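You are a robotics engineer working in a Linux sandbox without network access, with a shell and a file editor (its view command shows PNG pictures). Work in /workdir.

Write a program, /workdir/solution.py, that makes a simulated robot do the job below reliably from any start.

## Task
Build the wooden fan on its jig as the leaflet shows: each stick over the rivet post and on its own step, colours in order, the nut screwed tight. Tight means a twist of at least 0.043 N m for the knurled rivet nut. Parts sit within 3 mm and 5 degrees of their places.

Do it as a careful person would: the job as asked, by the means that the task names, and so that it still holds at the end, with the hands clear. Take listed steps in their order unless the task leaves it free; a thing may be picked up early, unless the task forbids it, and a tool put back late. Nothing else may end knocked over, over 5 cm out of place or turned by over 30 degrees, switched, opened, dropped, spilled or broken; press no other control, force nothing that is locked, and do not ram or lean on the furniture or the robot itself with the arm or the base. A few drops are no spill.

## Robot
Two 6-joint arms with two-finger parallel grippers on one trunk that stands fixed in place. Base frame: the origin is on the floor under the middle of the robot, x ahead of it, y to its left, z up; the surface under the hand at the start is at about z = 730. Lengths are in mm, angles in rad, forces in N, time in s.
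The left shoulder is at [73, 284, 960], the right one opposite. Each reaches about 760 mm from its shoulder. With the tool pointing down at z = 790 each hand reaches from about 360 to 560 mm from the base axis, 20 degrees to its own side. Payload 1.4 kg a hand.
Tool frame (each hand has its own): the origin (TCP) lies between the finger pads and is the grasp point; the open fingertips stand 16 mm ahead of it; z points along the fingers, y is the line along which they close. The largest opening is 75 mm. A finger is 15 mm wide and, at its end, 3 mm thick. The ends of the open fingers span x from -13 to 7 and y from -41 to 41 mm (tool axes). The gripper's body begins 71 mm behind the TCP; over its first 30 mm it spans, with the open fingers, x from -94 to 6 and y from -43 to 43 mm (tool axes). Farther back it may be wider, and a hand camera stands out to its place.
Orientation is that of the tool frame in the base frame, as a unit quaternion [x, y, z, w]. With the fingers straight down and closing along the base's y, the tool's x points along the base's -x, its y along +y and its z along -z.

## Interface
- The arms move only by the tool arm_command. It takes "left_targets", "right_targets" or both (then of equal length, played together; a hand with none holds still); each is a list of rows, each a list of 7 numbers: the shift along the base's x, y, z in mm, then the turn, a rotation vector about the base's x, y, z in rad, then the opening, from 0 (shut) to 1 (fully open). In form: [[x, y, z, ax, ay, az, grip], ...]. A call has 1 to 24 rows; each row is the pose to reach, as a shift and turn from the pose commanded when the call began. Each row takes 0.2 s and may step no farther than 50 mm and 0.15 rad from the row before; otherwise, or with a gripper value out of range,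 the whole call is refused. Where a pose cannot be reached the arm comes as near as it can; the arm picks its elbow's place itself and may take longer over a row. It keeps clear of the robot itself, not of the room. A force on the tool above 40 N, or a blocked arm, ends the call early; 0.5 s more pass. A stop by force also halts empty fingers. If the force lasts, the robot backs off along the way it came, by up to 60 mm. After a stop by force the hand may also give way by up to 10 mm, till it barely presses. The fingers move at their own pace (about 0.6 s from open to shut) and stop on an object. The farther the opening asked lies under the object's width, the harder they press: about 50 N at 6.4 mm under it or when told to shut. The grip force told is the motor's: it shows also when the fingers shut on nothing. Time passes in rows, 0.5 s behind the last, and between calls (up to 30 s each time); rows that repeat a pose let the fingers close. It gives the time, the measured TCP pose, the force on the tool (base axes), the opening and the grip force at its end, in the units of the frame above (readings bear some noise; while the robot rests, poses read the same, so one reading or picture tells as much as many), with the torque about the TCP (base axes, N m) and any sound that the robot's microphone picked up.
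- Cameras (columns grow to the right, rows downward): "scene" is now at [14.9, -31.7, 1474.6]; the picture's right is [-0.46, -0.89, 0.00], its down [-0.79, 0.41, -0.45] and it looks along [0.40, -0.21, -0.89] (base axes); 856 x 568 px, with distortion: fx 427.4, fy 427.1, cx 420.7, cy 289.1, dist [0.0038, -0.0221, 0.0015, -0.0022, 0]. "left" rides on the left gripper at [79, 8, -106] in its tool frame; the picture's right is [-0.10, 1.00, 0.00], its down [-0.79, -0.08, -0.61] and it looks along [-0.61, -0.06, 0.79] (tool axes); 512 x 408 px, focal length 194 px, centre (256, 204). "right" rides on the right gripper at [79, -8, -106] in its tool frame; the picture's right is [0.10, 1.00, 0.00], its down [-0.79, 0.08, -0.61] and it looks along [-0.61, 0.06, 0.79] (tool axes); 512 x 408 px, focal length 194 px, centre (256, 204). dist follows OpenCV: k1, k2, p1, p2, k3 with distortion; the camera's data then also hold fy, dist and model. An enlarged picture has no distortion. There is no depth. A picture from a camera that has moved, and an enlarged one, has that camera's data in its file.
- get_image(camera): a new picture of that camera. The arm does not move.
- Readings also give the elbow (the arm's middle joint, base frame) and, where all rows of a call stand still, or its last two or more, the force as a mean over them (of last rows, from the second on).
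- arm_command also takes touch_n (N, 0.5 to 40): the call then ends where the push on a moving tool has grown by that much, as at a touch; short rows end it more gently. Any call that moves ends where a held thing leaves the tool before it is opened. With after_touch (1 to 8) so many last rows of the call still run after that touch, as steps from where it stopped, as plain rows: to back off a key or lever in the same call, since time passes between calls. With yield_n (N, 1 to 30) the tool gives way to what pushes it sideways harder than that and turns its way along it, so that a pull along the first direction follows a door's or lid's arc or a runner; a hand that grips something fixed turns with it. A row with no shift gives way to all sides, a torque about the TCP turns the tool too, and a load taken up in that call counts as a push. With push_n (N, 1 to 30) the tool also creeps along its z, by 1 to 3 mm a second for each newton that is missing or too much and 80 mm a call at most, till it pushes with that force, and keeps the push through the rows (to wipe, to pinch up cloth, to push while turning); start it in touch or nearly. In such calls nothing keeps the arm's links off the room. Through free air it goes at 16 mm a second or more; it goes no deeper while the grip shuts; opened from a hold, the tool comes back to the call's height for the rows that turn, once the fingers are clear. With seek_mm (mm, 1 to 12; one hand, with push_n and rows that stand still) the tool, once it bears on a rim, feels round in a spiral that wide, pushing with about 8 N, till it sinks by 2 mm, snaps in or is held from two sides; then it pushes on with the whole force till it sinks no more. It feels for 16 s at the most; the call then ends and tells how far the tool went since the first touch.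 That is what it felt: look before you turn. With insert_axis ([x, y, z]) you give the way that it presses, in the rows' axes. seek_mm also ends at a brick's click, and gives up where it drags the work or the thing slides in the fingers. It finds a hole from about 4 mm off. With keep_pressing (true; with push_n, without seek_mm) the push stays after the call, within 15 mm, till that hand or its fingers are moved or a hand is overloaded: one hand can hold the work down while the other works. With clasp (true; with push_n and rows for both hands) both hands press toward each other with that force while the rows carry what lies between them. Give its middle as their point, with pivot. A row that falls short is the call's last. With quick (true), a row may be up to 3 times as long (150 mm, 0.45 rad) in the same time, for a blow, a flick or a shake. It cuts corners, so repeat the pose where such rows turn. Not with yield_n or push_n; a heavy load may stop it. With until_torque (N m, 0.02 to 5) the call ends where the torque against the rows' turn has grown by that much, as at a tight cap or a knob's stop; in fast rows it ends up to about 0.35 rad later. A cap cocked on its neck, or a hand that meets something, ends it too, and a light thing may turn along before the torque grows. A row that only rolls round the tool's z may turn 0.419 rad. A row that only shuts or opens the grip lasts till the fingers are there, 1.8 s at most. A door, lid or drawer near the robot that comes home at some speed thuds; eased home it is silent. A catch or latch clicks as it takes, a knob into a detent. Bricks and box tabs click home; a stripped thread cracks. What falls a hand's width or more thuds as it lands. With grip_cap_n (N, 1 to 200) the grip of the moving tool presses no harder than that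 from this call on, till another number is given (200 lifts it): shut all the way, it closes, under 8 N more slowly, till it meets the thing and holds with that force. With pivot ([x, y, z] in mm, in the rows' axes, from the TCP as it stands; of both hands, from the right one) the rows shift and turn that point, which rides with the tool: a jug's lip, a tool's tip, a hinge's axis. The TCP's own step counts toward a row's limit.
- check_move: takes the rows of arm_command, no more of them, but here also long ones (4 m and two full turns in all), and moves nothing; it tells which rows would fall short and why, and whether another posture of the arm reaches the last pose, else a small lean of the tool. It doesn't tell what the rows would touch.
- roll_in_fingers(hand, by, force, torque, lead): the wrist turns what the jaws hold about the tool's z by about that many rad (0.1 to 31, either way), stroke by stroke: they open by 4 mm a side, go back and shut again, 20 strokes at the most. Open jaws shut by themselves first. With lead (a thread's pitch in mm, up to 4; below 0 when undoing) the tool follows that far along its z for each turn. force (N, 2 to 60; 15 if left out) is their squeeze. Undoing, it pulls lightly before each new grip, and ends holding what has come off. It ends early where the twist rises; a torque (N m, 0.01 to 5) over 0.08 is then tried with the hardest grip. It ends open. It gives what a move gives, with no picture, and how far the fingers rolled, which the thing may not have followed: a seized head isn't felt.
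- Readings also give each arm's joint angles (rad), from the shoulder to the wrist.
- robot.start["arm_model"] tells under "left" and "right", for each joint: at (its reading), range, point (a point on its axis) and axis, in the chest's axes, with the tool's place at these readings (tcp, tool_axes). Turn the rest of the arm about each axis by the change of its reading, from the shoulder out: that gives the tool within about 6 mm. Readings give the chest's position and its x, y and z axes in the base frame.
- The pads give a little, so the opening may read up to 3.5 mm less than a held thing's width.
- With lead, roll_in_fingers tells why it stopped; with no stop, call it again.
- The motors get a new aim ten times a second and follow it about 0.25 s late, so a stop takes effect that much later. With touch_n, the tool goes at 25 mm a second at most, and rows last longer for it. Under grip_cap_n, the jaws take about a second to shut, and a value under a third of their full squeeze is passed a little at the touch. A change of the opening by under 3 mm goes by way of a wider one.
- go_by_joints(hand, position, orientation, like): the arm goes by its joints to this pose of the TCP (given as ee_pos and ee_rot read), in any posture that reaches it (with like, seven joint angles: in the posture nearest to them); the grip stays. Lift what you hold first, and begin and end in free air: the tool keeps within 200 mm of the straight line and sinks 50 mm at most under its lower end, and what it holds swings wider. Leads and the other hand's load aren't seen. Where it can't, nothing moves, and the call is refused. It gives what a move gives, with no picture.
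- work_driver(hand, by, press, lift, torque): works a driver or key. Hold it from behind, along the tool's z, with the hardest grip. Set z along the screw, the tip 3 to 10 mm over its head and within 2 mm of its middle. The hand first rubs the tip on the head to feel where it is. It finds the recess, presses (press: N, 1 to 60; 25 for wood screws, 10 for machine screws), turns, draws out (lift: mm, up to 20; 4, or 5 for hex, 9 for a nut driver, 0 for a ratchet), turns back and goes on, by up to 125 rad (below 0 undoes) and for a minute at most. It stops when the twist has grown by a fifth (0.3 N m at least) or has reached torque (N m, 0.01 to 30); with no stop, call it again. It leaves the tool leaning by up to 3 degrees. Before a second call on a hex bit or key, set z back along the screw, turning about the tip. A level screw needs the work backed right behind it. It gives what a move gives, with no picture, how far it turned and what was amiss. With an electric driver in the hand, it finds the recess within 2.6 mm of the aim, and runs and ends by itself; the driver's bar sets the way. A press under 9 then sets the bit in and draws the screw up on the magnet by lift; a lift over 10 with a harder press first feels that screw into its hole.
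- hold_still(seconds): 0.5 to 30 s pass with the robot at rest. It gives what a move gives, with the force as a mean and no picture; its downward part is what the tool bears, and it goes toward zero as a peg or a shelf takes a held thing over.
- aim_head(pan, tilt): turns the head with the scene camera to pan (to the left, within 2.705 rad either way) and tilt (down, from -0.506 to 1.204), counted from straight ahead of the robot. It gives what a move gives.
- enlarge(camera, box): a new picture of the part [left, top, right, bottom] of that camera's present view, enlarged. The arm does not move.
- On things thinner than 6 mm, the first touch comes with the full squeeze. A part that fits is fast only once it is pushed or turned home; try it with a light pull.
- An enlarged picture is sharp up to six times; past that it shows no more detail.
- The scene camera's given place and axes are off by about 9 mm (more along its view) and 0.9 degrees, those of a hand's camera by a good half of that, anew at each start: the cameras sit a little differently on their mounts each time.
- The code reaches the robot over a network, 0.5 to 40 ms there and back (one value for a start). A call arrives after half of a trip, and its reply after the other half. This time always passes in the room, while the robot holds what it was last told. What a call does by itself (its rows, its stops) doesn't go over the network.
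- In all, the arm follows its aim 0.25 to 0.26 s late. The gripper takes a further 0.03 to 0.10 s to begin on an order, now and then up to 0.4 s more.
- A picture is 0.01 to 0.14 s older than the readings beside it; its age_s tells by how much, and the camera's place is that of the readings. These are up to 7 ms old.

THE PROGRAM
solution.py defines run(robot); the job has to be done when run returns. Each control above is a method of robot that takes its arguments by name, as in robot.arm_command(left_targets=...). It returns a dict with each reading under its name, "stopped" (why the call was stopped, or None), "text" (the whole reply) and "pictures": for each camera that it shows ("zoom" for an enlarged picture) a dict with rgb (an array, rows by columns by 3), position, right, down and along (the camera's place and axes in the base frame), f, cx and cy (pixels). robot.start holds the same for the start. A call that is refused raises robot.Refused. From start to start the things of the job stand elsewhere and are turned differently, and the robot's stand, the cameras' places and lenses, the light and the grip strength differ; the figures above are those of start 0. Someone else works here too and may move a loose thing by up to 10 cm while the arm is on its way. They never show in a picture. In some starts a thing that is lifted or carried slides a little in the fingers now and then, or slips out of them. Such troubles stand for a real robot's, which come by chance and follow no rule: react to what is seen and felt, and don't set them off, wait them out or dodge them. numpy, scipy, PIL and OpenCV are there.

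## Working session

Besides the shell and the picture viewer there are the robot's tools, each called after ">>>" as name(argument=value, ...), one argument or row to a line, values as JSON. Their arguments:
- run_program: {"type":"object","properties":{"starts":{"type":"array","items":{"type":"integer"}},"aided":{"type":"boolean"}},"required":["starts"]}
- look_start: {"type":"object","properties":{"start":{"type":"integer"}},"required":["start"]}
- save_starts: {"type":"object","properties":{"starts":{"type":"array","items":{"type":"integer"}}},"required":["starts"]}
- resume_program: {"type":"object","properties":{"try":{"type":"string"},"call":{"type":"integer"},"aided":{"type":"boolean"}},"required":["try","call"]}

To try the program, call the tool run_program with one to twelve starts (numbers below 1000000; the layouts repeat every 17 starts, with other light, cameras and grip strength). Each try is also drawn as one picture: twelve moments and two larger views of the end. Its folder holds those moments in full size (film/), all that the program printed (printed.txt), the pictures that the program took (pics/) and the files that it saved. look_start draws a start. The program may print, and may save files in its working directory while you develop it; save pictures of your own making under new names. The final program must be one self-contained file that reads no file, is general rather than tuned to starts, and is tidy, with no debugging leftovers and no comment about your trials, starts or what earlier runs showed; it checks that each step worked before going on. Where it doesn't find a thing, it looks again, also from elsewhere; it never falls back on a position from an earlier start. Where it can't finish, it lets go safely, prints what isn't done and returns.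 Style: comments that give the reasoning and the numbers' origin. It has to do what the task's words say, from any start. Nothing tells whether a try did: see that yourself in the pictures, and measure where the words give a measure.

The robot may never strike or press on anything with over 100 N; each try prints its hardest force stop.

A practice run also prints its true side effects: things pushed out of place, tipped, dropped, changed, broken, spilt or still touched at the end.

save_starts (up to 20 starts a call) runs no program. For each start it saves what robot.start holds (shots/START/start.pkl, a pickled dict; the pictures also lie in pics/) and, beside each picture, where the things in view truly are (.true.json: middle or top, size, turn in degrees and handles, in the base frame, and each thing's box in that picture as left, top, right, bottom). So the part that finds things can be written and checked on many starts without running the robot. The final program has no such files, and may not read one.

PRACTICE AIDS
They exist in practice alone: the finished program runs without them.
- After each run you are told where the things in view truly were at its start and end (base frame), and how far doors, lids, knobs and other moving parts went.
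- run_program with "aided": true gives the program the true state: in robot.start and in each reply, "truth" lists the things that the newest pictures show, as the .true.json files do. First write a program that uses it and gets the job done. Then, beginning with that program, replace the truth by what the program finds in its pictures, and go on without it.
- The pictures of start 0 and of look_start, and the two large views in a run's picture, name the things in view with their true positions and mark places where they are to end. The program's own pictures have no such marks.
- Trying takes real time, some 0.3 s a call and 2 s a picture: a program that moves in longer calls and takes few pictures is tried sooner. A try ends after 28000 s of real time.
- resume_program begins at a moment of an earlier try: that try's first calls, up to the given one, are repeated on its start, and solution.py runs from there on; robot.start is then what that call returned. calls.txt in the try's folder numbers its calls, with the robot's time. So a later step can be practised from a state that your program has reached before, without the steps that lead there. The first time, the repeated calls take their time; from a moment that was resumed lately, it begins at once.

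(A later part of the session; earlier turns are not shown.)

>>> run_program(
  starts=[221,222,223,224,225,226,227,228,229,230,231,232],
)

```text
start 221: the program ran to its end; ended at 1213 s after 756 calls; force stops 0; side effects: none; picture: runs/038_start221/film.png
truly, at the start (base frame, mm): fan jig middle [395.0, -225.0, 755.0], turned -90.0 degrees; rivet post middle [223.0, -230.0, 756.0], turned 2.0 degrees; pearl washer middle [255.0, 130.0, 750.0], turned -90.0 degrees; pearl washer middle [272.0, -588.0, 750.0], turned -86.0 degrees; fan guard stick middle [443.0, -520.0, 750.0], turned -86.0 degrees; red fan stick middle [347.0, 74.0, 749.0], turned -90.0 degrees; orange fan stick middle [317.0, -530.0, 749.0], turned -86.0 degrees; yellow fan stick middle [473.0, 74.0, 749.0], turned -90.0 degrees; green fan stick middle [527.0, -514.0, 749.0], turned -86.0 degrees; blue fan stick middle [389.0, 74.0, 749.0], turned -90.0 degrees; blue fan stick middle [359.0, -526.0, 749.0], turned -86.0 degrees; green fan stick middle [515.0, 74.0, 749.0], turned -90.0 degrees; yellow fan stick middle [485.0, -517.0, 749.0], turned -86.0 degrees; orange fan stick middle [305.0, 74.0, 749.0], turned -90.0 degrees; red fan stick middle [401.0, -523.0, 749.0], turned -86.0 degrees; fan guard stick middle [431.0, 74.0, 750.0], turned -90.0 degrees
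truly, at the end (base frame, mm): fan jig middle [395.0, -225.0, 755.0], turned -90.0 degrees; rivet post middle [317.0, -225.0, 760.0], turned 88.0 degrees; pearl washer middle [317.0, -225.0, 776.0], turned 164.0 degrees; pearl washer middle [317.0, -225.0, 744.0], turned -83.0 degrees; fan guard stick middle [346.0, -150.0, 748.0], turned 69.0 degrees; red fan stick middle [361.0, -158.0, 750.0], turned 56.0 degrees; orange fan stick middle [375.0, -281.0, 768.0], turned -44.0 degrees; yellow fan stick middle [386.0, -266.0, 766.0], turned -31.0 degrees; green fan stick middle [393.0, -199.0, 757.0], turned 19.0 degrees; blue fan stick middle [397.0, -234.0, 761.0], turned -7.0 degrees; blue fan stick middle [397.0, -216.0, 759.0], turned 6.0 degrees; green fan stick middle [393.0, -251.0, 764.0], turned -19.0 degrees; yellow fan stick middle [385.0, -183.0, 755.0], turned 31.0 degrees; orange fan stick middle [375.0, -169.0, 753.0], turned 44.0 degrees; red fan stick middle [361.0, -292.0, 770.0], turned -56.0 degrees; fan guard stick middle [346.0, -300.0, 773.0], turned -69.0 degrees

start 222: the program ran to its end; ended at 1341 s after 924 calls; force stops 0; side effects: none; picture: runs/038_start222/film.png
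truly, at the start (base frame, mm): fan jig middle [395.0, -75.0, 755.0], turned -90.0 degrees; rivet post middle [288.0, 415.0, 756.0], turned 174.0 degrees; pearl washer middle [255.0, 280.0, 750.0], turned -90.0 degrees; pearl washer middle [255.0, -415.0, 750.0], turned -99.0 degrees; fan guard stick middle [437.0, -388.0, 750.0], turned -99.0 degrees; red fan stick middle [347.0, 224.0, 749.0], turned -90.0 degrees; orange fan stick middle [313.0, -369.0, 749.0], turned -99.0 degrees; yellow fan stick middle [473.0, 224.0, 749.0], turned -90.0 degrees; green fan stick middle [520.0, -400.0, 749.0], turned -99.0 degrees; blue fan stick middle [389.0, 224.0, 749.0], turned -90.0 degrees; blue fan stick middle [354.0, -375.0, 749.0], turned -99.0 degrees; green fan stick middle [515.0, 224.0, 749.0], turned -90.0 degrees; yellow fan stick middle [479.0, -394.0, 749.0], turned -99.0 degrees; orange fan stick middle [305.0, 224.0, 749.0], turned -90.0 degrees; red fan stick middle [396.0, -382.0, 749.0], turned -99.0 degrees; fan guard stick middle [431.0, 224.0, 750.0], turned -90.0 degrees
truly, at the end (base frame, mm): fan jig middle [395.0, -75.0, 755.0], turned -90.0 degrees; rivet post middle [317.0, -75.0, 760.0], turned -92.0 degrees; pearl washer middle [317.0, -74.0, 744.0], turned 6.0 degrees; pearl washer middle [317.0, -75.0, 776.0], turned -140.0 degrees; fan guard stick middle [346.0, 0.0, 748.0], turned 69.0 degrees; red fan stick middle [361.0, -8.0, 750.0], turned 56.0 degrees; orange fan stick middle [375.0, -131.0, 768.0], turned -44.0 degrees; yellow fan stick middle [385.0, -33.0, 755.0], turned 31.0 degrees; green fan stick middle [393.0, -101.0, 764.0], turned -19.0 degrees; blue fan stick middle [397.0, -66.0, 759.0], turned 6.0 degrees; blue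 fan stick middle [397.0, -84.0, 761.0], turned -6.0 degrees; green fan stick middle [393.0, -49.0, 757.0], turned 18.0 degrees; yellow fan stick middle [386.0, -117.0, 766.0], turned -31.0 degrees; orange fan stick middle [375.0, -19.0, 753.0], turned 44.0 degrees; red fan stick middle [362.0, -142.0, 770.0], turned -56.0 degrees; fan guard stick middle [346.0, -150.0, 773.0], turned -69.0 degrees

start 223: the program ran to its end; ended at 934 s after 610 calls; force stops 0; side effects: none; picture: runs/038_start223/film.png
truly, at the start (base frame, mm): fan jig middle [495.0, -25.0, 755.0], turned -90.0 degrees; rivet post middle [550.0, 433.0, 756.0], turned 70.0 degrees; pearl washer middle [355.0, 330.0, 750.0], turned -90.0 degrees; pearl washer middle [351.0, -373.0, 750.0], turned -89.0 degrees; fan guard stick middle [526.0, -316.0, 750.0], turned -89.0 degrees; red fan stick middle [447.0, 274.0, 749.0], turned -90.0 degrees; orange fan stick middle [400.0, -318.0, 749.0], turned -89.0 degrees; yellow fan stick middle [573.0, 274.0, 749.0], turned -90.0 degrees; green fan stick middle [610.0, -314.0, 749.0], turned -89.0 degrees; blue fan stick middle [489.0, 274.0, 749.0], turned -90.0 degrees; blue fan stick middle [442.0, -317.0, 749.0], turned -89.0 degrees; green fan stick middle [615.0, 274.0, 749.0], turned -90.0 degrees; yellow fan stick middle [568.0, -315.0, 749.0], turned -89.0 degrees; orange fan stick middle [405.0, 274.0, 749.0], turned -90.0 degrees; red fan stick middle [484.0, -317.0, 749.0], turned -89.0 degrees; fan guard stick middle [531.0, 274.0, 750.0], turned -90.0 degrees
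truly, at the end (base frame, mm): fan jig middle [495.0, -25.0, 755.0], turned -90.0 degrees; rivet post middle [417.0, -25.0, 760.0], turned -2.0 degrees; pearl washer middle [417.0, -25.0, 744.0], turned -58.0 degrees; pearl washer middle [417.0, -25.0, 776.0], turned -108.0 degrees; fan guard stick middle [446.0, -100.0, 773.0], turned -69.0 degrees; red fan stick middle [462.0, 42.0, 750.0], turned 56.0 degrees; orange fan stick middle [474.0, -81.0, 768.0], turned -44.0 degrees; yellow fan stick middle [485.0, 17.0, 755.0], turned 31.0 degrees; green fan stick middle [493.0, 1.0, 757.0], turned 19.0 degrees; blue fan stick middle [497.0, -16.0, 759.0], turned 6.0 degrees; blue fan stick middle [497.0, -34.0, 761.0], turned -6.0 degrees; green fan stick middle [492.0, -51.0, 764.0], turned -19.0 degrees; yellow fan stick middle [485.0, -67.0, 766.0], turned -31.0 degrees; orange fan stick middle [475.0, 31.0, 753.0], turned 44.0 degrees; red fan stick middle [461.0, -92.0, 770.0], turned -56.0 degrees; fan guard stick middle [446.0, 50.0, 748.0], turned 69.0 degrees

start 224: the program ran to its end; ended at 1606 s after 1118 calls; force stops 0; side effects: none; picture: runs/038_start224/film.png
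truly, at the start (base frame, mm): fan jig middle [335.0, 89.0, 755.0], turned -179.0 degrees; rivet post middle [419.0, 545.0, 756.0], turned 45.0 degrees; pearl washer middle [255.0, 430.0, 750.0], turned -90.0 degrees; pearl washer middle [273.0, -261.0, 750.0], turned -84.0 degrees; fan guard stick middle [442.0, -188.0, 750.0], turned -84.0 degrees; red fan stick middle [347.0, 374.0, 749.0], turned -90.0 degrees; orange fan stick middle [317.0, -201.0, 749.0], turned -84.0 degrees; yellow fan stick middle [473.0, 374.0, 749.0], turned -90.0 degrees; green fan stick middle [526.0, -179.0, 749.0], turned -84.0 degrees; blue fan stick middle [389.0, 374.0, 749.0], turned -90.0 degrees; blue fan stick middle [359.0, -197.0, 749.0], turned -84.0 degrees; green fan stick middle [515.0, 374.0, 749.0], turned -90.0 degrees; yellow fan stick middle [484.0, -183.0, 749.0], turned -84.0 degrees; orange fan stick middle [305.0, 374.0, 749.0], turned -90.0 degrees; red fan stick middle [400.0, -192.0, 749.0], turned -84.0 degrees; fan guard stick middle [431.0, 374.0, 750.0], turned -90.0 degrees
truly, at the end (base frame, mm): fan jig middle [335.0, 89.0, 755.0], turned -179.0 degrees; rivet post middle [333.0, 167.0, 760.0], turned -1.0 degrees; pearl washer middle [334.0, 167.0, 744.0], turned 141.0 degrees; pearl washer middle [333.0, 167.0, 776.0], turned 152.0 degrees; fan guard stick middle [409.0, 140.0, 748.0], turned -20.0 degrees; red fan stick middle [267.0, 121.0, 770.0], turned -145.0 degrees; orange fan stick middle [390.0, 110.0, 753.0], turned -45.0 degrees; yellow fan stick middle [293.0, 98.0, 766.0], turned -120.0 degrees; green fan stick middle [309.0, 90.0, 764.0], turned -107.0 degrees; blue fan stick middle [344.0, 87.0, 759.0], turned -82.0 degrees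; blue fan stick middle [326.0, 87.0, 761.0], turned -95.0 degrees; green fan stick middle [361.0, 91.0, 757.0], turned -70.0 degrees; yellow fan stick middle [377.0, 99.0, 755.0], turned -57.0 degrees; orange fan stick middle [279.0, 108.0, 768.0], turned -133.0 degrees; red fan stick middle [401.0, 124.0, 750.0], turned -32.0 degrees; fan guard stick middle [259.0, 136.0, 773.0], turned -157.0 degrees
Setback: the guard does not go in.
Setback: the post is not seen in its socket.
Setback: the post is not seen in its socket.
Setback: the post is not seen in its socket.
Setback: the post is not seen in its socket.
Setback: the post is not seen in its socket.
Setback: the orange does not go in.
Setback: the post is not seen in its socket.
Setback: the post is not seen in its socket.

start 225: the program ran to its end; ended at 915 s after 632 calls; force stops 0; side effects: none; picture: runs/038_start225/film.png
truly, at the start (base frame, mm): fan jig middle [335.0, -138.0, 755.0], turned -94.0 degrees; rivet post middle [231.0, 201.0, 756.0], turned 54.0 degrees; pearl washer middle [296.0, 228.0, 750.0], turned -88.0 degrees; pearl washer middle [307.0, -492.0, 750.0], turned -90.0 degrees; fan guard stick middle [483.0, -437.0, 750.0], turned -90.0 degrees; red fan stick middle [390.0, 175.0, 749.0], turned -88.0 degrees; orange fan stick middle [357.0, -438.0, 749.0], turned -90.0 degrees; yellow fan stick middle [516.0, 179.0, 749.0], turned -88.0 degrees; green fan stick middle [567.0, -437.0, 749.0], turned -90.0 degrees; blue fan stick middle [432.0, 177.0, 749.0], turned -88.0 degrees; blue fan stick middle [399.0, -437.0, 749.0], turned -90.0 degrees; green fan stick middle [558.0, 180.0, 749.0], turned -88.0 degrees; yellow fan stick middle [525.0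, -437.0, 749.0], turned -90.0 degrees; orange fan stick middle [348.0, 174.0, 749.0], turned -88.0 degrees; red fan stick middle [441.0, -437.0, 749.0], turned -90.0 degrees; fan guard stick middle [474.0, 178.0, 750.0], turned -88.0 degrees
truly, at the end (base frame, mm): fan jig middle [335.0, -138.0, 755.0], turned -94.0 degrees; rivet post middle [257.0, -132.0, 760.0], turned 83.0 degrees; pearl washer middle [257.0, -132.0, 776.0], turned -50.0 degrees; pearl washer middle [256.0, -132.0, 744.0], turned -137.0 degrees; fan guard stick middle [292.0, -59.0, 748.0], turned 64.0 degrees; red fan stick middle [307.0, -68.0, 750.0], turned 52.0 degrees; orange fan stick middle [311.0, -192.0, 768.0], turned -48.0 degrees; yellow fan stick middle [329.0, -95.0, 755.0], turned 27.0 degrees; green fan stick middle [331.0, -164.0, 764.0], turned -23.0 degrees; blue fan stick middle [338.0, -129.0, 759.0], turned 2.0 degrees; blue fan stick middle [336.0, -147.0, 761.0], turned -11.0 degrees; green fan stick middle [335.0, -112.0, 757.0], turned 14.0 degrees; yellow fan stick middle [323.0, -179.0, 766.0], turned -35.0 degrees; orange fan stick middle [319.0, -81.0, 753.0], turned 39.0 degrees; red fan stick middle [297.0, -202.0, 770.0], turned -61.0 degrees; fan guard stick middle [281.0, -209.0, 773.0], turned -73.0 degrees

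start 226: the program ran to its end; ended at 1178 s after 786 calls; force stops 0; side effects: none; picture: runs/038_start226/film.png
truly, at the start (base frame, mm): fan jig middle [520.0, 16.0, 755.0], turned -98.0 degrees; rivet post middle [320.0, 139.0, 756.0], turned 142.0 degrees; pearl washer middle [339.0, 381.0, 750.0], turned -88.0 degrees; pearl washer middle [341.0, -348.0, 750.0], turned -92.0 degrees; fan guard stick middle [519.0, -301.0, 750.0], turned -92.0 degrees; red fan stick middle [432.0, 328.0, 749.0], turned -88.0 degrees; orange fan stick middle [393.0, -296.0, 749.0], turned -92.0 degrees; yellow fan stick middle [558.0, 331.0, 749.0], turned -88.0 degrees; green fan stick middle [603.0, -305.0, 749.0], turned -92.0 degrees; blue fan stick middle [474.0, 329.0, 749.0], turned -88.0 degrees; blue fan stick middle [435.0, -298.0, 749.0], turned -92.0 degrees; green fan stick middle [600.0, 332.0, 749.0], turned -88.0 degrees; yellow fan stick middle [561.0, -303.0, 749.0], turned -92.0 degrees; orange fan stick middle [390.0, 327.0, 749.0], turned -88.0 degrees; red fan stick middle [477.0, -299.0, 749.0], turned -92.0 degrees; fan guard stick middle [516.0, 330.0, 750.0], turned -88.0 degrees
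truly, at the end (base frame, mm): fan jig middle [520.0, 16.0, 755.0], turned -98.0 degrees; rivet post middle [443.0, 27.0, 760.0], turned 170.0 degrees; pearl washer middle [443.0, 27.0, 776.0], turned -55.0 degrees; pearl washer middle [443.0, 27.0, 744.0], turned 132.0 degrees; fan guard stick middle [461.0, -51.0, 773.0], turned -77.0 degrees; red fan stick middle [496.0, 87.0, 750.0], turned 49.0 degrees; orange fan stick middle [492.0, -36.0, 768.0], turned -52.0 degrees; yellow fan stick middle [517.0, 59.0, 755.0], turned 24.0 degrees; green fan stick middle [515.0, -9.0, 764.0], turned -26.0 degrees; blue fan stick middle [524.0, 24.0, 759.0], turned -2.0 degrees; blue fan stick middle [521.0, 7.0, 761.0], turned -15.0 degrees; green fan stick middle [522.0, 42.0, 757.0], turned 11.0 degrees; yellow fan stick middle [505.0, -24.0, 766.0], turned -39.0 degrees; orange fan stick middle [508.0, 75.0, 753.0], turned 36.0 degrees; red fan stick middle [478.0, -45.0, 770.0], turned -64.0 degrees; fan guard stick middle [482.0, 98.0, 748.0], turned 61.0 degrees
Setback: the yellow does not go in.

start 227: the program ran to its end; ended at 1402 s after 859 calls; force stops 0; side effects: none; picture: runs/038_start227/film.png
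truly, at the start (base frame, mm): fan jig middle [450.0, 37.0, 755.0], turned -5.0 degrees; rivet post middle [325.0, 469.0, 756.0], turned -91.0 degrees; pearl washer middle [355.0, 380.0, 750.0], turned -90.0 degrees; pearl washer middle [336.0, -348.0, 750.0], turned -93.0 degrees; fan guard stick middle [514.0, -303.0, 750.0], turned -93.0 degrees; red fan stick middle [447.0, 324.0, 749.0], turned -90.0 degrees; orange fan stick middle [389.0, -296.0, 749.0], turned -93.0 degrees; yellow fan stick middle [573.0, 324.0, 749.0], turned -90.0 degrees; green fan stick middle [598.0, -307.0, 749.0], turned -93.0 degrees; blue fan stick middle [489.0, 324.0, 749.0], turned -90.0 degrees; blue fan stick middle [430.0, -299.0, 749.0], turned -93.0 degrees; green fan stick middle [615.0, 324.0, 749.0], turned -90.0 degrees; yellow fan stick middle [556.0, -305.0, 749.0], turned -93.0 degrees; orange fan stick middle [405.0, 324.0, 749.0], turned -90.0 degrees; red fan stick middle [472.0, -301.0, 749.0], turned -93.0 degrees; fan guard stick middle [531.0, 324.0, 750.0], turned -90.0 degrees
truly, at the end (base frame, mm): fan jig middle [450.0, 37.0, 755.0], turned -5.0 degrees; pearl washer middle [443.0, -41.0, 744.0], turned 16.0 degrees; pearl washer middle [443.0, -40.0, 776.0], turned 40.0 degrees; fan guard stick middle [370.0, -5.0, 748.0], turned 154.0 degrees; red fan stick middle [513.0, -2.0, 770.0], turned 29.0 degrees; orange fan stick middle [392.0, 22.0, 753.0], turned 129.0 degrees; yellow fan stick middle [490.0, 25.0, 766.0], turned 54.0 degrees; green fan stick middle [423.0, 38.0, 757.0], turned 104.0 degrees; blue fan stick middle [458.0, 38.0, 761.0], turned 79.0 degrees; blue fan stick middle [441.0, 40.0, 759.0], turned 91.0 degrees; green fan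 stick middle [476.0, 34.0, 764.0], turned 66.0 degrees; yellow fan stick middle [407.0, 31.0, 755.0], turned 117.0 degrees; orange fan stick middle [503.0, 12.0, 768.0], turned 41.0 degrees; red fan stick middle [380.0, 10.0, 750.0], turned 142.0 degrees; fan guard stick middle [520.0, -18.0, 773.0], turned 16.0 degrees; knurled rivet nut middle [443.0, -41.0, 787.0], turned -25.0 degrees
Setback: the right arm fell short: stopped in row 13 (right hand): the held thing left the tool; the commanded pose is now the measured one.

start 228: the program ran to its end; ended at 2076 s after 2803 calls; force stops 0; side effects: none; picture: runs/038_start228/film.png
truly, at the start (base frame, mm): fan jig middle [495.0, -25.0, 755.0], turned -90.0 degrees; rivet post middle [307.0, 129.0, 756.0], turned 171.0 degrees; pearl washer middle [359.0, 338.0, 750.0], turned -92.0 degrees; pearl washer middle [343.0, -406.0, 750.0], turned -95.0 degrees; fan guard stick middle [523.0, -368.0, 750.0], turned -95.0 degrees; red fan stick middle [448.0, 280.0, 749.0], turned -92.0 degrees; orange fan stick middle [397.0, -356.0, 749.0], turned -95.0 degrees; yellow fan stick middle [574.0, 275.0, 749.0], turned -92.0 degrees; green fan stick middle [607.0, -375.0, 749.0], turned -95.0 degrees; blue fan stick middle [490.0, 278.0, 749.0], turned -92.0 degrees; blue fan stick middle [439.0, -360.0, 749.0], turned -95.0 degrees; green fan stick middle [616.0, 273.0, 749.0], turned -92.0 degrees; yellow fan stick middle [565.0, -371.0, 749.0], turned -95.0 degrees; orange fan stick middle [407.0, 281.0, 749.0], turned -92.0 degrees; red fan stick middle [481.0, -364.0, 749.0], turned -95.0 degrees; fan guard stick middle [532.0, 276.0, 750.0], turned -92.0 degrees
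truly, at the end (base frame, mm): fan jig middle [495.0, -25.0, 755.0], turned -90.0 degrees; rivet post middle [297.0, -139.0, 758.0], turned -119.0 degrees; pearl washer middle [304.0, -135.0, 778.0], turned -25.0 degrees; fan guard stick middle [380.0, -117.0, 762.0], turned 14.0 degrees; red fan stick middle [362.0, -97.0, 747.0], turned 33.0 degrees; orange fan stick middle [381.0, -137.0, 758.0], turned 0.0 degrees; yellow fan stick middle [374.0, -120.0, 750.0], turned 14.0 degrees; green fan stick middle [376.0, -129.0, 751.0], turned 8.0 degrees; blue fan stick middle [378.0, -131.0, 753.0], turned 6.0 degrees; blue fan stick middle [379.0, -137.0, 754.0], turned 1.0 degrees; green fan stick middle [377.0, -156.0, 754.0], turned -13.0 degrees; yellow fan stick middle [374.0, -166.0, 755.0], turned -21.0 degrees; orange fan stick middle [370.0, -110.0, 749.0], turned 22.0 degrees; red fan stick middle [380.0, -120.0, 760.0], turned 12.0 degrees; fan guard stick middle [351.0, -84.0, 746.0], turned 45.0 degrees; knurled rivet nut middle [307.0, -134.0, 787.0], turned 6.0 degrees
Setback: the left arm fell short: stopped in row 11 (left hand): the held thing left the tool; the commanded pose is now the measured one.
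Setback: the orange is not seen in the fingers.
Setback: the orange is not seen in the fingers.
Setback: the orange is not seen in the fingers.
Setback: the left arm fell short: stopped in row 14 (left hand): the held thing left the tool; the commanded pose is now the measured one.
Setback: the fingers do not get down to the blue.
Setback: the guard does not go in.
Setback: the nut is not where it was.
Setback: the jig is not where it was.
Setback: the nut is not seen on the post.
Setback: the jig is not where it was.
Setback: the jig is not where it was.
Setback: the nut is not where it was.
Setback: not found: nut.
Setback: the nut is not where it was.
Setback: not found: nut.
Setback: the jig is not where it was.
Setback: not found: jig.
Setback: not found: jig.
Setback: not found: jig.
Not done: fit the nut, tighten the nut.

start 229: the program ran to its end; ended at 1056 s after 701 calls; force stops 0; side effects: none; picture: runs/038_start229/film.png
truly, at the start (base frame, mm): fan jig middle [395.0, -125.0, 755.0], turned -90.0 degrees; rivet post middle [552.0, -36.0, 756.0], turned 1.0 degrees; pearl washer middle [244.0, 241.0, 750.0], turned -92.0 degrees; pearl washer middle [255.0, -480.0, 750.0], turned -90.0 degrees; fan guard stick middle [431.0, -426.0, 750.0], turned -90.0 degrees; red fan stick middle [334.0, 183.0, 749.0], turned -92.0 degrees; orange fan stick middle [305.0, -426.0, 749.0], turned -90.0 degrees; yellow fan stick middle [460.0, 179.0, 749.0], turned -92.0 degrees; green fan stick middle [515.0, -426.0, 749.0], turned -90.0 degrees; blue fan stick middle [376.0, 182.0, 749.0], turned -92.0 degrees; blue fan stick middle [347.0, -426.0, 749.0], turned -90.0 degrees; green fan stick middle [502.0, 178.0, 749.0], turned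 -92.0 degrees; yellow fan stick middle [473.0, -426.0, 749.0], turned -90.0 degrees; orange fan stick middle [292.0, 184.0, 749.0], turned -92.0 degrees; red fan stick middle [389.0, -426.0, 749.0], turned -90.0 degrees; fan guard stick middle [418.0, 180.0, 750.0], turned -92.0 degrees
truly, at the end (base frame, mm): fan jig middle [395.0, -125.0, 755.0], turned -90.0 degrees; rivet post middle [317.0, -125.0, 760.0], turned 88.0 degrees; pearl washer middle [317.0, -125.0, 744.0], turned -32.0 degrees; pearl washer middle [317.0, -125.0, 776.0], turned -120.0 degrees; fan guard stick middle [346.0, -50.0, 748.0], turned 69.0 degrees; red fan stick middle [362.0, -58.0, 750.0], turned 56.0 degrees; orange fan stick middle [375.0, -180.0, 768.0], turned -44.0 degrees; yellow fan stick middle [385.0, -83.0, 755.0], turned 31.0 degrees; green fan stick middle [393.0, -151.0, 764.0], turned -19.0 degrees; blue fan stick middle [397.0, -116.0, 759.0], turned 6.0 degrees; blue fan stick middle [397.0, -134.0, 761.0], turned -7.0 degrees; green fan stick middle [393.0, -99.0, 757.0], turned 19.0 degrees; yellow fan stick middle [385.0, -167.0, 766.0], turned -32.0 degrees; orange fan stick middle [375.0, -69.0, 753.0], turned 44.0 degrees; red fan stick middle [361.0, -192.0, 770.0], turned -56.0 degrees; fan guard stick middle [346.0, -200.0, 773.0], turned -69.0 degrees

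start 230: the program ran to its end; ended at 969 s after 633 calls; force stops 0; side effects: none; picture: runs/038_start230/film.png
truly, at the start (base frame, mm): fan jig middle [495.0, -25.0, 755.0], turned -90.0 degrees; rivet post middle [487.0, 392.0, 756.0], turned 155.0 degrees; pearl washer middle [355.0, 330.0, 750.0], turned -90.0 degrees; pearl washer middle [339.0, -396.0, 750.0], turned -89.0 degrees; fan guard stick middle [514.0, -339.0, 750.0], turned -89.0 degrees; red fan stick middle [447.0, 274.0, 749.0], turned -90.0 degrees; orange fan stick middle [388.0, -341.0, 749.0], turned -89.0 degrees; yellow fan stick middle [573.0, 274.0, 749.0], turned -90.0 degrees; green fan stick middle [598.0, -338.0, 749.0], turned -89.0 degrees; blue fan stick middle [489.0, 274.0, 749.0], turned -90.0 degrees; blue fan stick middle [430.0, -340.0, 749.0], turned -89.0 degrees; green fan stick middle [615.0, 274.0, 749.0], turned -90.0 degrees; yellow fan stick middle [556.0, -339.0, 749.0], turned -89.0 degrees; orange fan stick middle [405.0, 274.0, 749.0], turned -90.0 degrees; red fan stick middle [472.0, -340.0, 749.0], turned -89.0 degrees; fan guard stick middle [531.0, 274.0, 750.0], turned -90.0 degrees
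truly, at the end (base frame, mm): fan jig middle [495.0, -25.0, 755.0], turned -90.0 degrees; rivet post middle [417.0, -25.0, 760.0], turned -92.0 degrees; pearl washer middle [417.0, -25.0, 744.0], turned -64.0 degrees; pearl washer middle [417.0, -25.0, 776.0], turned -167.0 degrees; fan guard stick middle [446.0, -100.0, 773.0], turned -69.0 degrees; red fan stick middle [462.0, 42.0, 750.0], turned 56.0 degrees; orange fan stick middle [475.0, -81.0, 768.0], turned -44.0 degrees; yellow fan stick middle [486.0, 17.0, 755.0], turned 31.0 degrees; green fan stick middle [493.0, 1.0, 757.0], turned 19.0 degrees; blue fan stick middle [497.0, -16.0, 759.0], turned 6.0 degrees; blue fan stick middle [497.0, -34.0, 761.0], turned -6.0 degrees; green fan stick middle [493.0, -51.0, 764.0], turned -19.0 degrees; yellow fan stick middle [486.0, -67.0, 766.0], turned -31.0 degrees; orange fan stick middle [475.0, 31.0, 753.0], turned 44.0 degrees; red fan stick middle [461.0, -92.0, 770.0], turned -56.0 degrees; fan guard stick middle [446.0, 50.0, 748.0], turned 69.0 degrees

start 231: the program ran to its end; ended at 1345 s after 1021 calls; force stops 0; side effects: none; picture: runs/038_start231/film.png
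truly, at the start (base frame, mm): fan jig middle [495.0, -125.0, 755.0], turned -90.0 degrees; rivet post middle [484.0, 293.0, 756.0], turned 81.0 degrees; pearl washer middle [355.0, 230.0, 750.0], turned -90.0 degrees; pearl washer middle [338.0, -490.0, 750.0], turned -95.0 degrees; fan guard stick middle [518.0, -450.0, 750.0], turned -95.0 degrees; red fan stick middle [447.0, 174.0, 749.0], turned -90.0 degrees; orange fan stick middle [392.0, -440.0, 749.0], turned -95.0 degrees; yellow fan stick middle [573.0, 174.0, 749.0], turned -90.0 degrees; green fan stick middle [602.0, -457.0, 749.0], turned -95.0 degrees; blue fan stick middle [489.0, 174.0, 749.0], turned -90.0 degrees; blue fan stick middle [434.0, -443.0, 749.0], turned -95.0 degrees; green fan stick middle [615.0, 174.0, 749.0], turned -90.0 degrees; yellow fan stick middle [560.0, -453.0, 749.0], turned -95.0 degrees; orange fan stick middle [405.0, 174.0, 749.0], turned -90.0 degrees; red fan stick middle [476.0, -447.0, 749.0], turned -95.0 degrees; fan guard stick middle [531.0, 174.0, 750.0], turned -90.0 degrees
truly, at the end (base frame, mm): fan jig middle [495.0, -125.0, 755.0], turned -90.0 degrees; rivet post middle [417.0, -125.0, 760.0], turned -2.0 degrees; pearl washer middle [417.0, -125.0, 744.0], turned -82.0 degrees; pearl washer middle [416.0, -125.0, 776.0], turned -91.0 degrees; fan guard stick middle [445.0, -200.0, 773.0], turned -69.0 degrees; red fan stick middle [462.0, -58.0, 750.0], turned 56.0 degrees; orange fan stick middle [475.0, -180.0, 768.0], turned -44.0 degrees; yellow fan stick middle [485.0, -166.0, 766.0], turned -31.0 degrees; green fan stick middle [493.0, -99.0, 757.0], turned 19.0 degrees; blue fan stick middle [497.0, -116.0, 759.0], turned 6.0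 degrees; blue fan stick middle [497.0, -134.0, 761.0], turned -6.0 degrees; green fan stick middle [493.0, -151.0, 764.0], turned -19.0 degrees; yellow fan stick middle [485.0, -83.0, 755.0], turned 31.0 degrees; orange fan stick middle [475.0, -69.0, 753.0], turned 44.0 degrees; red fan stick middle [461.0, -192.0, 770.0], turned -56.0 degrees; fan guard stick middle [446.0, -50.0, 748.0], turned 69.0 degrees
Setback: not found: green.
Setback: the green is not where it was.

start 232: the program ran to its end; ended at 1556 s after 1719 calls; force stops 0; side effects: none; picture: runs/038_start232/film.png
truly, at the start (base frame, mm): fan jig middle [348.0, -218.0, 755.0], turned -96.0 degrees; rivet post middle [208.0, 122.0, 756.0], turned 85.0 degrees; pearl washer middle [255.0, 130.0, 750.0], turned -90.0 degrees; pearl washer middle [231.0, -611.0, 750.0], turned -91.0 degrees; fan guard stick middle [408.0, -560.0, 750.0], turned -91.0 degrees; red fan stick middle [347.0, 74.0, 749.0], turned -90.0 degrees; orange fan stick middle [282.0, -558.0, 749.0], turned -91.0 degrees; yellow fan stick middle [473.0, 74.0, 749.0], turned -90.0 degrees; green fan stick middle [492.0, -561.0, 749.0], turned -91.0 degrees; blue fan stick middle [389.0, 74.0, 749.0], turned -90.0 degrees; blue fan stick middle [324.0, -559.0, 749.0], turned -91.0 degrees; green fan stick middle [515.0, 74.0, 749.0], turned -90.0 degrees; yellow fan stick middle [450.0, -561.0, 749.0], turned -91.0 degrees; orange fan stick middle [305.0, 74.0, 749.0], turned -90.0 degrees; red fan stick middle [366.0, -559.0, 749.0], turned -91.0 degrees; fan guard stick middle [431.0, 74.0, 750.0], turned -90.0 degrees
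truly, at the end (base frame, mm): fan jig middle [348.0, -218.0, 755.0], turned -96.0 degrees; pearl washer middle [270.0, -208.0, 785.0], turned -5.0 degrees; fan guard stick middle [307.0, -138.0, 748.0], turned 63.0 degrees; red fan stick middle [322.0, -147.0, 750.0], turned 50.0 degrees; orange fan stick middle [322.0, -271.0, 768.0], turned -50.0 degrees; yellow fan stick middle [343.0, -175.0, 755.0], turned 25.0 degrees; green fan stick middle [344.0, -243.0, 764.0], turned -25.0 degrees; blue fan stick middle [351.0, -209.0, 759.0], turned 0.0 degrees; blue fan stick middle [349.0, -227.0, 761.0], turned -12.0 degrees; green fan stick middle [349.0, -192.0, 757.0], turned 13.0 degrees; yellow fan stick middle [334.0, -258.0, 766.0], turned -37.0 degrees; orange fan stick middle [334.0, -160.0, 753.0], turned 38.0 degrees; red fan stick middle [308.0, -281.0, 770.0], turned -62.0 degrees; fan guard stick middle [292.0, -287.0, 773.0], turned -74.0 degrees; knurled rivet nut middle [309.0, -733.0, 737.0], turned 10.0 degrees; washer board middle [364.0, -558.0, 742.0], turned -91.0 degrees
Setback: the left arm fell short: stopped in row 10 (left hand): the held thing left the tool; the commanded pose is now the measured one.
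Setback: the blue is not where it was.
Setback: the left arm fell short: stopped in row 11 (left hand): the held thing left the tool; the commanded pose is now the measured one.
Setback: the guard is not where it was.
Setback: the guard is not where it was.
Setback: the guard is not where it was.
Setback: the washer is not where it was.
Setback: not found: washer.
Setback: not found: washer.
Setback: not found: washer.
Not done: fit the washer, fit the nut, tighten the nut.
```

```bash
cd /workdir; for s in 228 232 224; do echo == $s; grep go_by runs/038_start$s/calls.txt | cut -c1-40 | tr '\n' ';'; echo; done; sed -n 1,4p runs/038_start228/calls.txt | cut -c1-200; grep -n get_image runs/038_start228/calls.txt | awk -F: '{printf "%s ", $1}'; echo;  grep -n get_image runs/038_start232/calls.txt | awk -F: '{printf "%s ", $1}'
```

```text
== 228
1 0.8 s go_by_joints;3 3.9 s go_by_joints;82 60.9 s go_by_joints;217 265.3 s go_by_joints;223 270.9 s go_by_joints;229 276.4 s go_by_joints;355 485.7 s go_by_joints;432 597.7 s go_by_joints;639 887.3 s go_by_joints;700 967.4 s go_by_joints;802 1120.4 s go_by_joints;833 1158.0 s go_by_joints;841 1164.6 s go_by_joints;1032 1249.0 s go_by_joints;1075 1274.9 s go_by_joints;1361 1415.6 s go_by_joints;1621 1551.2 s go_by_joints;1912 1720.8 s go_by_joints;1937 1743.9 s go_by_joints;2223 1848.6 s go_by_joints;2507 1945.0 s go_by_joints;2791 2044.4 s go_by_joints;2796 2049.9 s go_by_joints;
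== 232
1 0.8 s go_by_joints;3 5.0 s go_by_joints;341 444.3 s go_by_joints;368 477.4 s go_by_joints;580 772.9 s go_by_joints;609 811.5 s go_by_joints;660 875.9 s go_by_joints;707 934.9 s go_by_joints;864 1138.3 s go_by_joints;1148 1283.0 s go_by_joints;1433 1419.8 s go_by_joints;1718 1554.3 s go_by_joints;
== 224
1 0.8 s go_by_joints;3 3.6 s go_by_joints;239 241.0 s go_by_joints;246 246.2 s go_by_joints;253 251.1 s go_by_joints;273 284.5 s go_by_joints;280 289.4 s go_by_joints;287 294.3 s go_by_joints;449 530.8 s go_by_joints;456 536.0 s go_by_joints;463 541.3 s go_by_joints;1117 1602.0 s go_by_joints;
1 0.8 s go_by_joints
2 3.1 s arm_command
3 3.9 s go_by_joints
4 6.0 s arm_command
8 22 38 52 84 357 378 702 804 843 857 871 885 899 913 928 943 957 971 985 1000 1014 1034 1048 1077 1091 1105 1119 1133 1147 1162 1177 1191 1205 1219 1234 1248 1262 1276 1290 1304 1318 1332 1346 1363 1377 1391 1405 1419 1433 1447 1461 1475 1489 1504 1518 1532 1546 1560 1574 1588 1602 1624 1638 1652 1666 1681 1696 1710 1725 1739 1754 1768 1782 1797 1811 1826 1841 1855 1869 1883 1897 1914 1939 1953 1967 1981 1995 2009 2024 2039 2053 2067 2081 2096 2110 2124 2138 2152 2166 2180 2194 2208 2225 2239 2253 2267 2281 2295 2309 2323 2337 2351 2366 2380 2394 2408 2422 2436 2450 2464 2478 2492 2509 2523 2537 2551 2565 2579 2593 2607 2621 2635 2650 2664 2678 2692 2706 2720 2734 2748 2762 2776 
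8 22 38 52 67 81 96 110 125 343 370 390 582 611 631 662 682 709 729 866 880 894 908 922 936 950 964 978 992 1007 1021 1035 1049 1063 1077 1091 1105 1119 1133 1150 1164 1178 1192 1206 1220 1234 1248 1262 1276 1292 1306 1320 1334 1348 1362 1376 1390 1404 1418 1435 1449 1463 1477 1491 1505 1519 1533 1547 1561 1577 1591 1605 1619 1633 1647 1661 1675 1689 1703 
```

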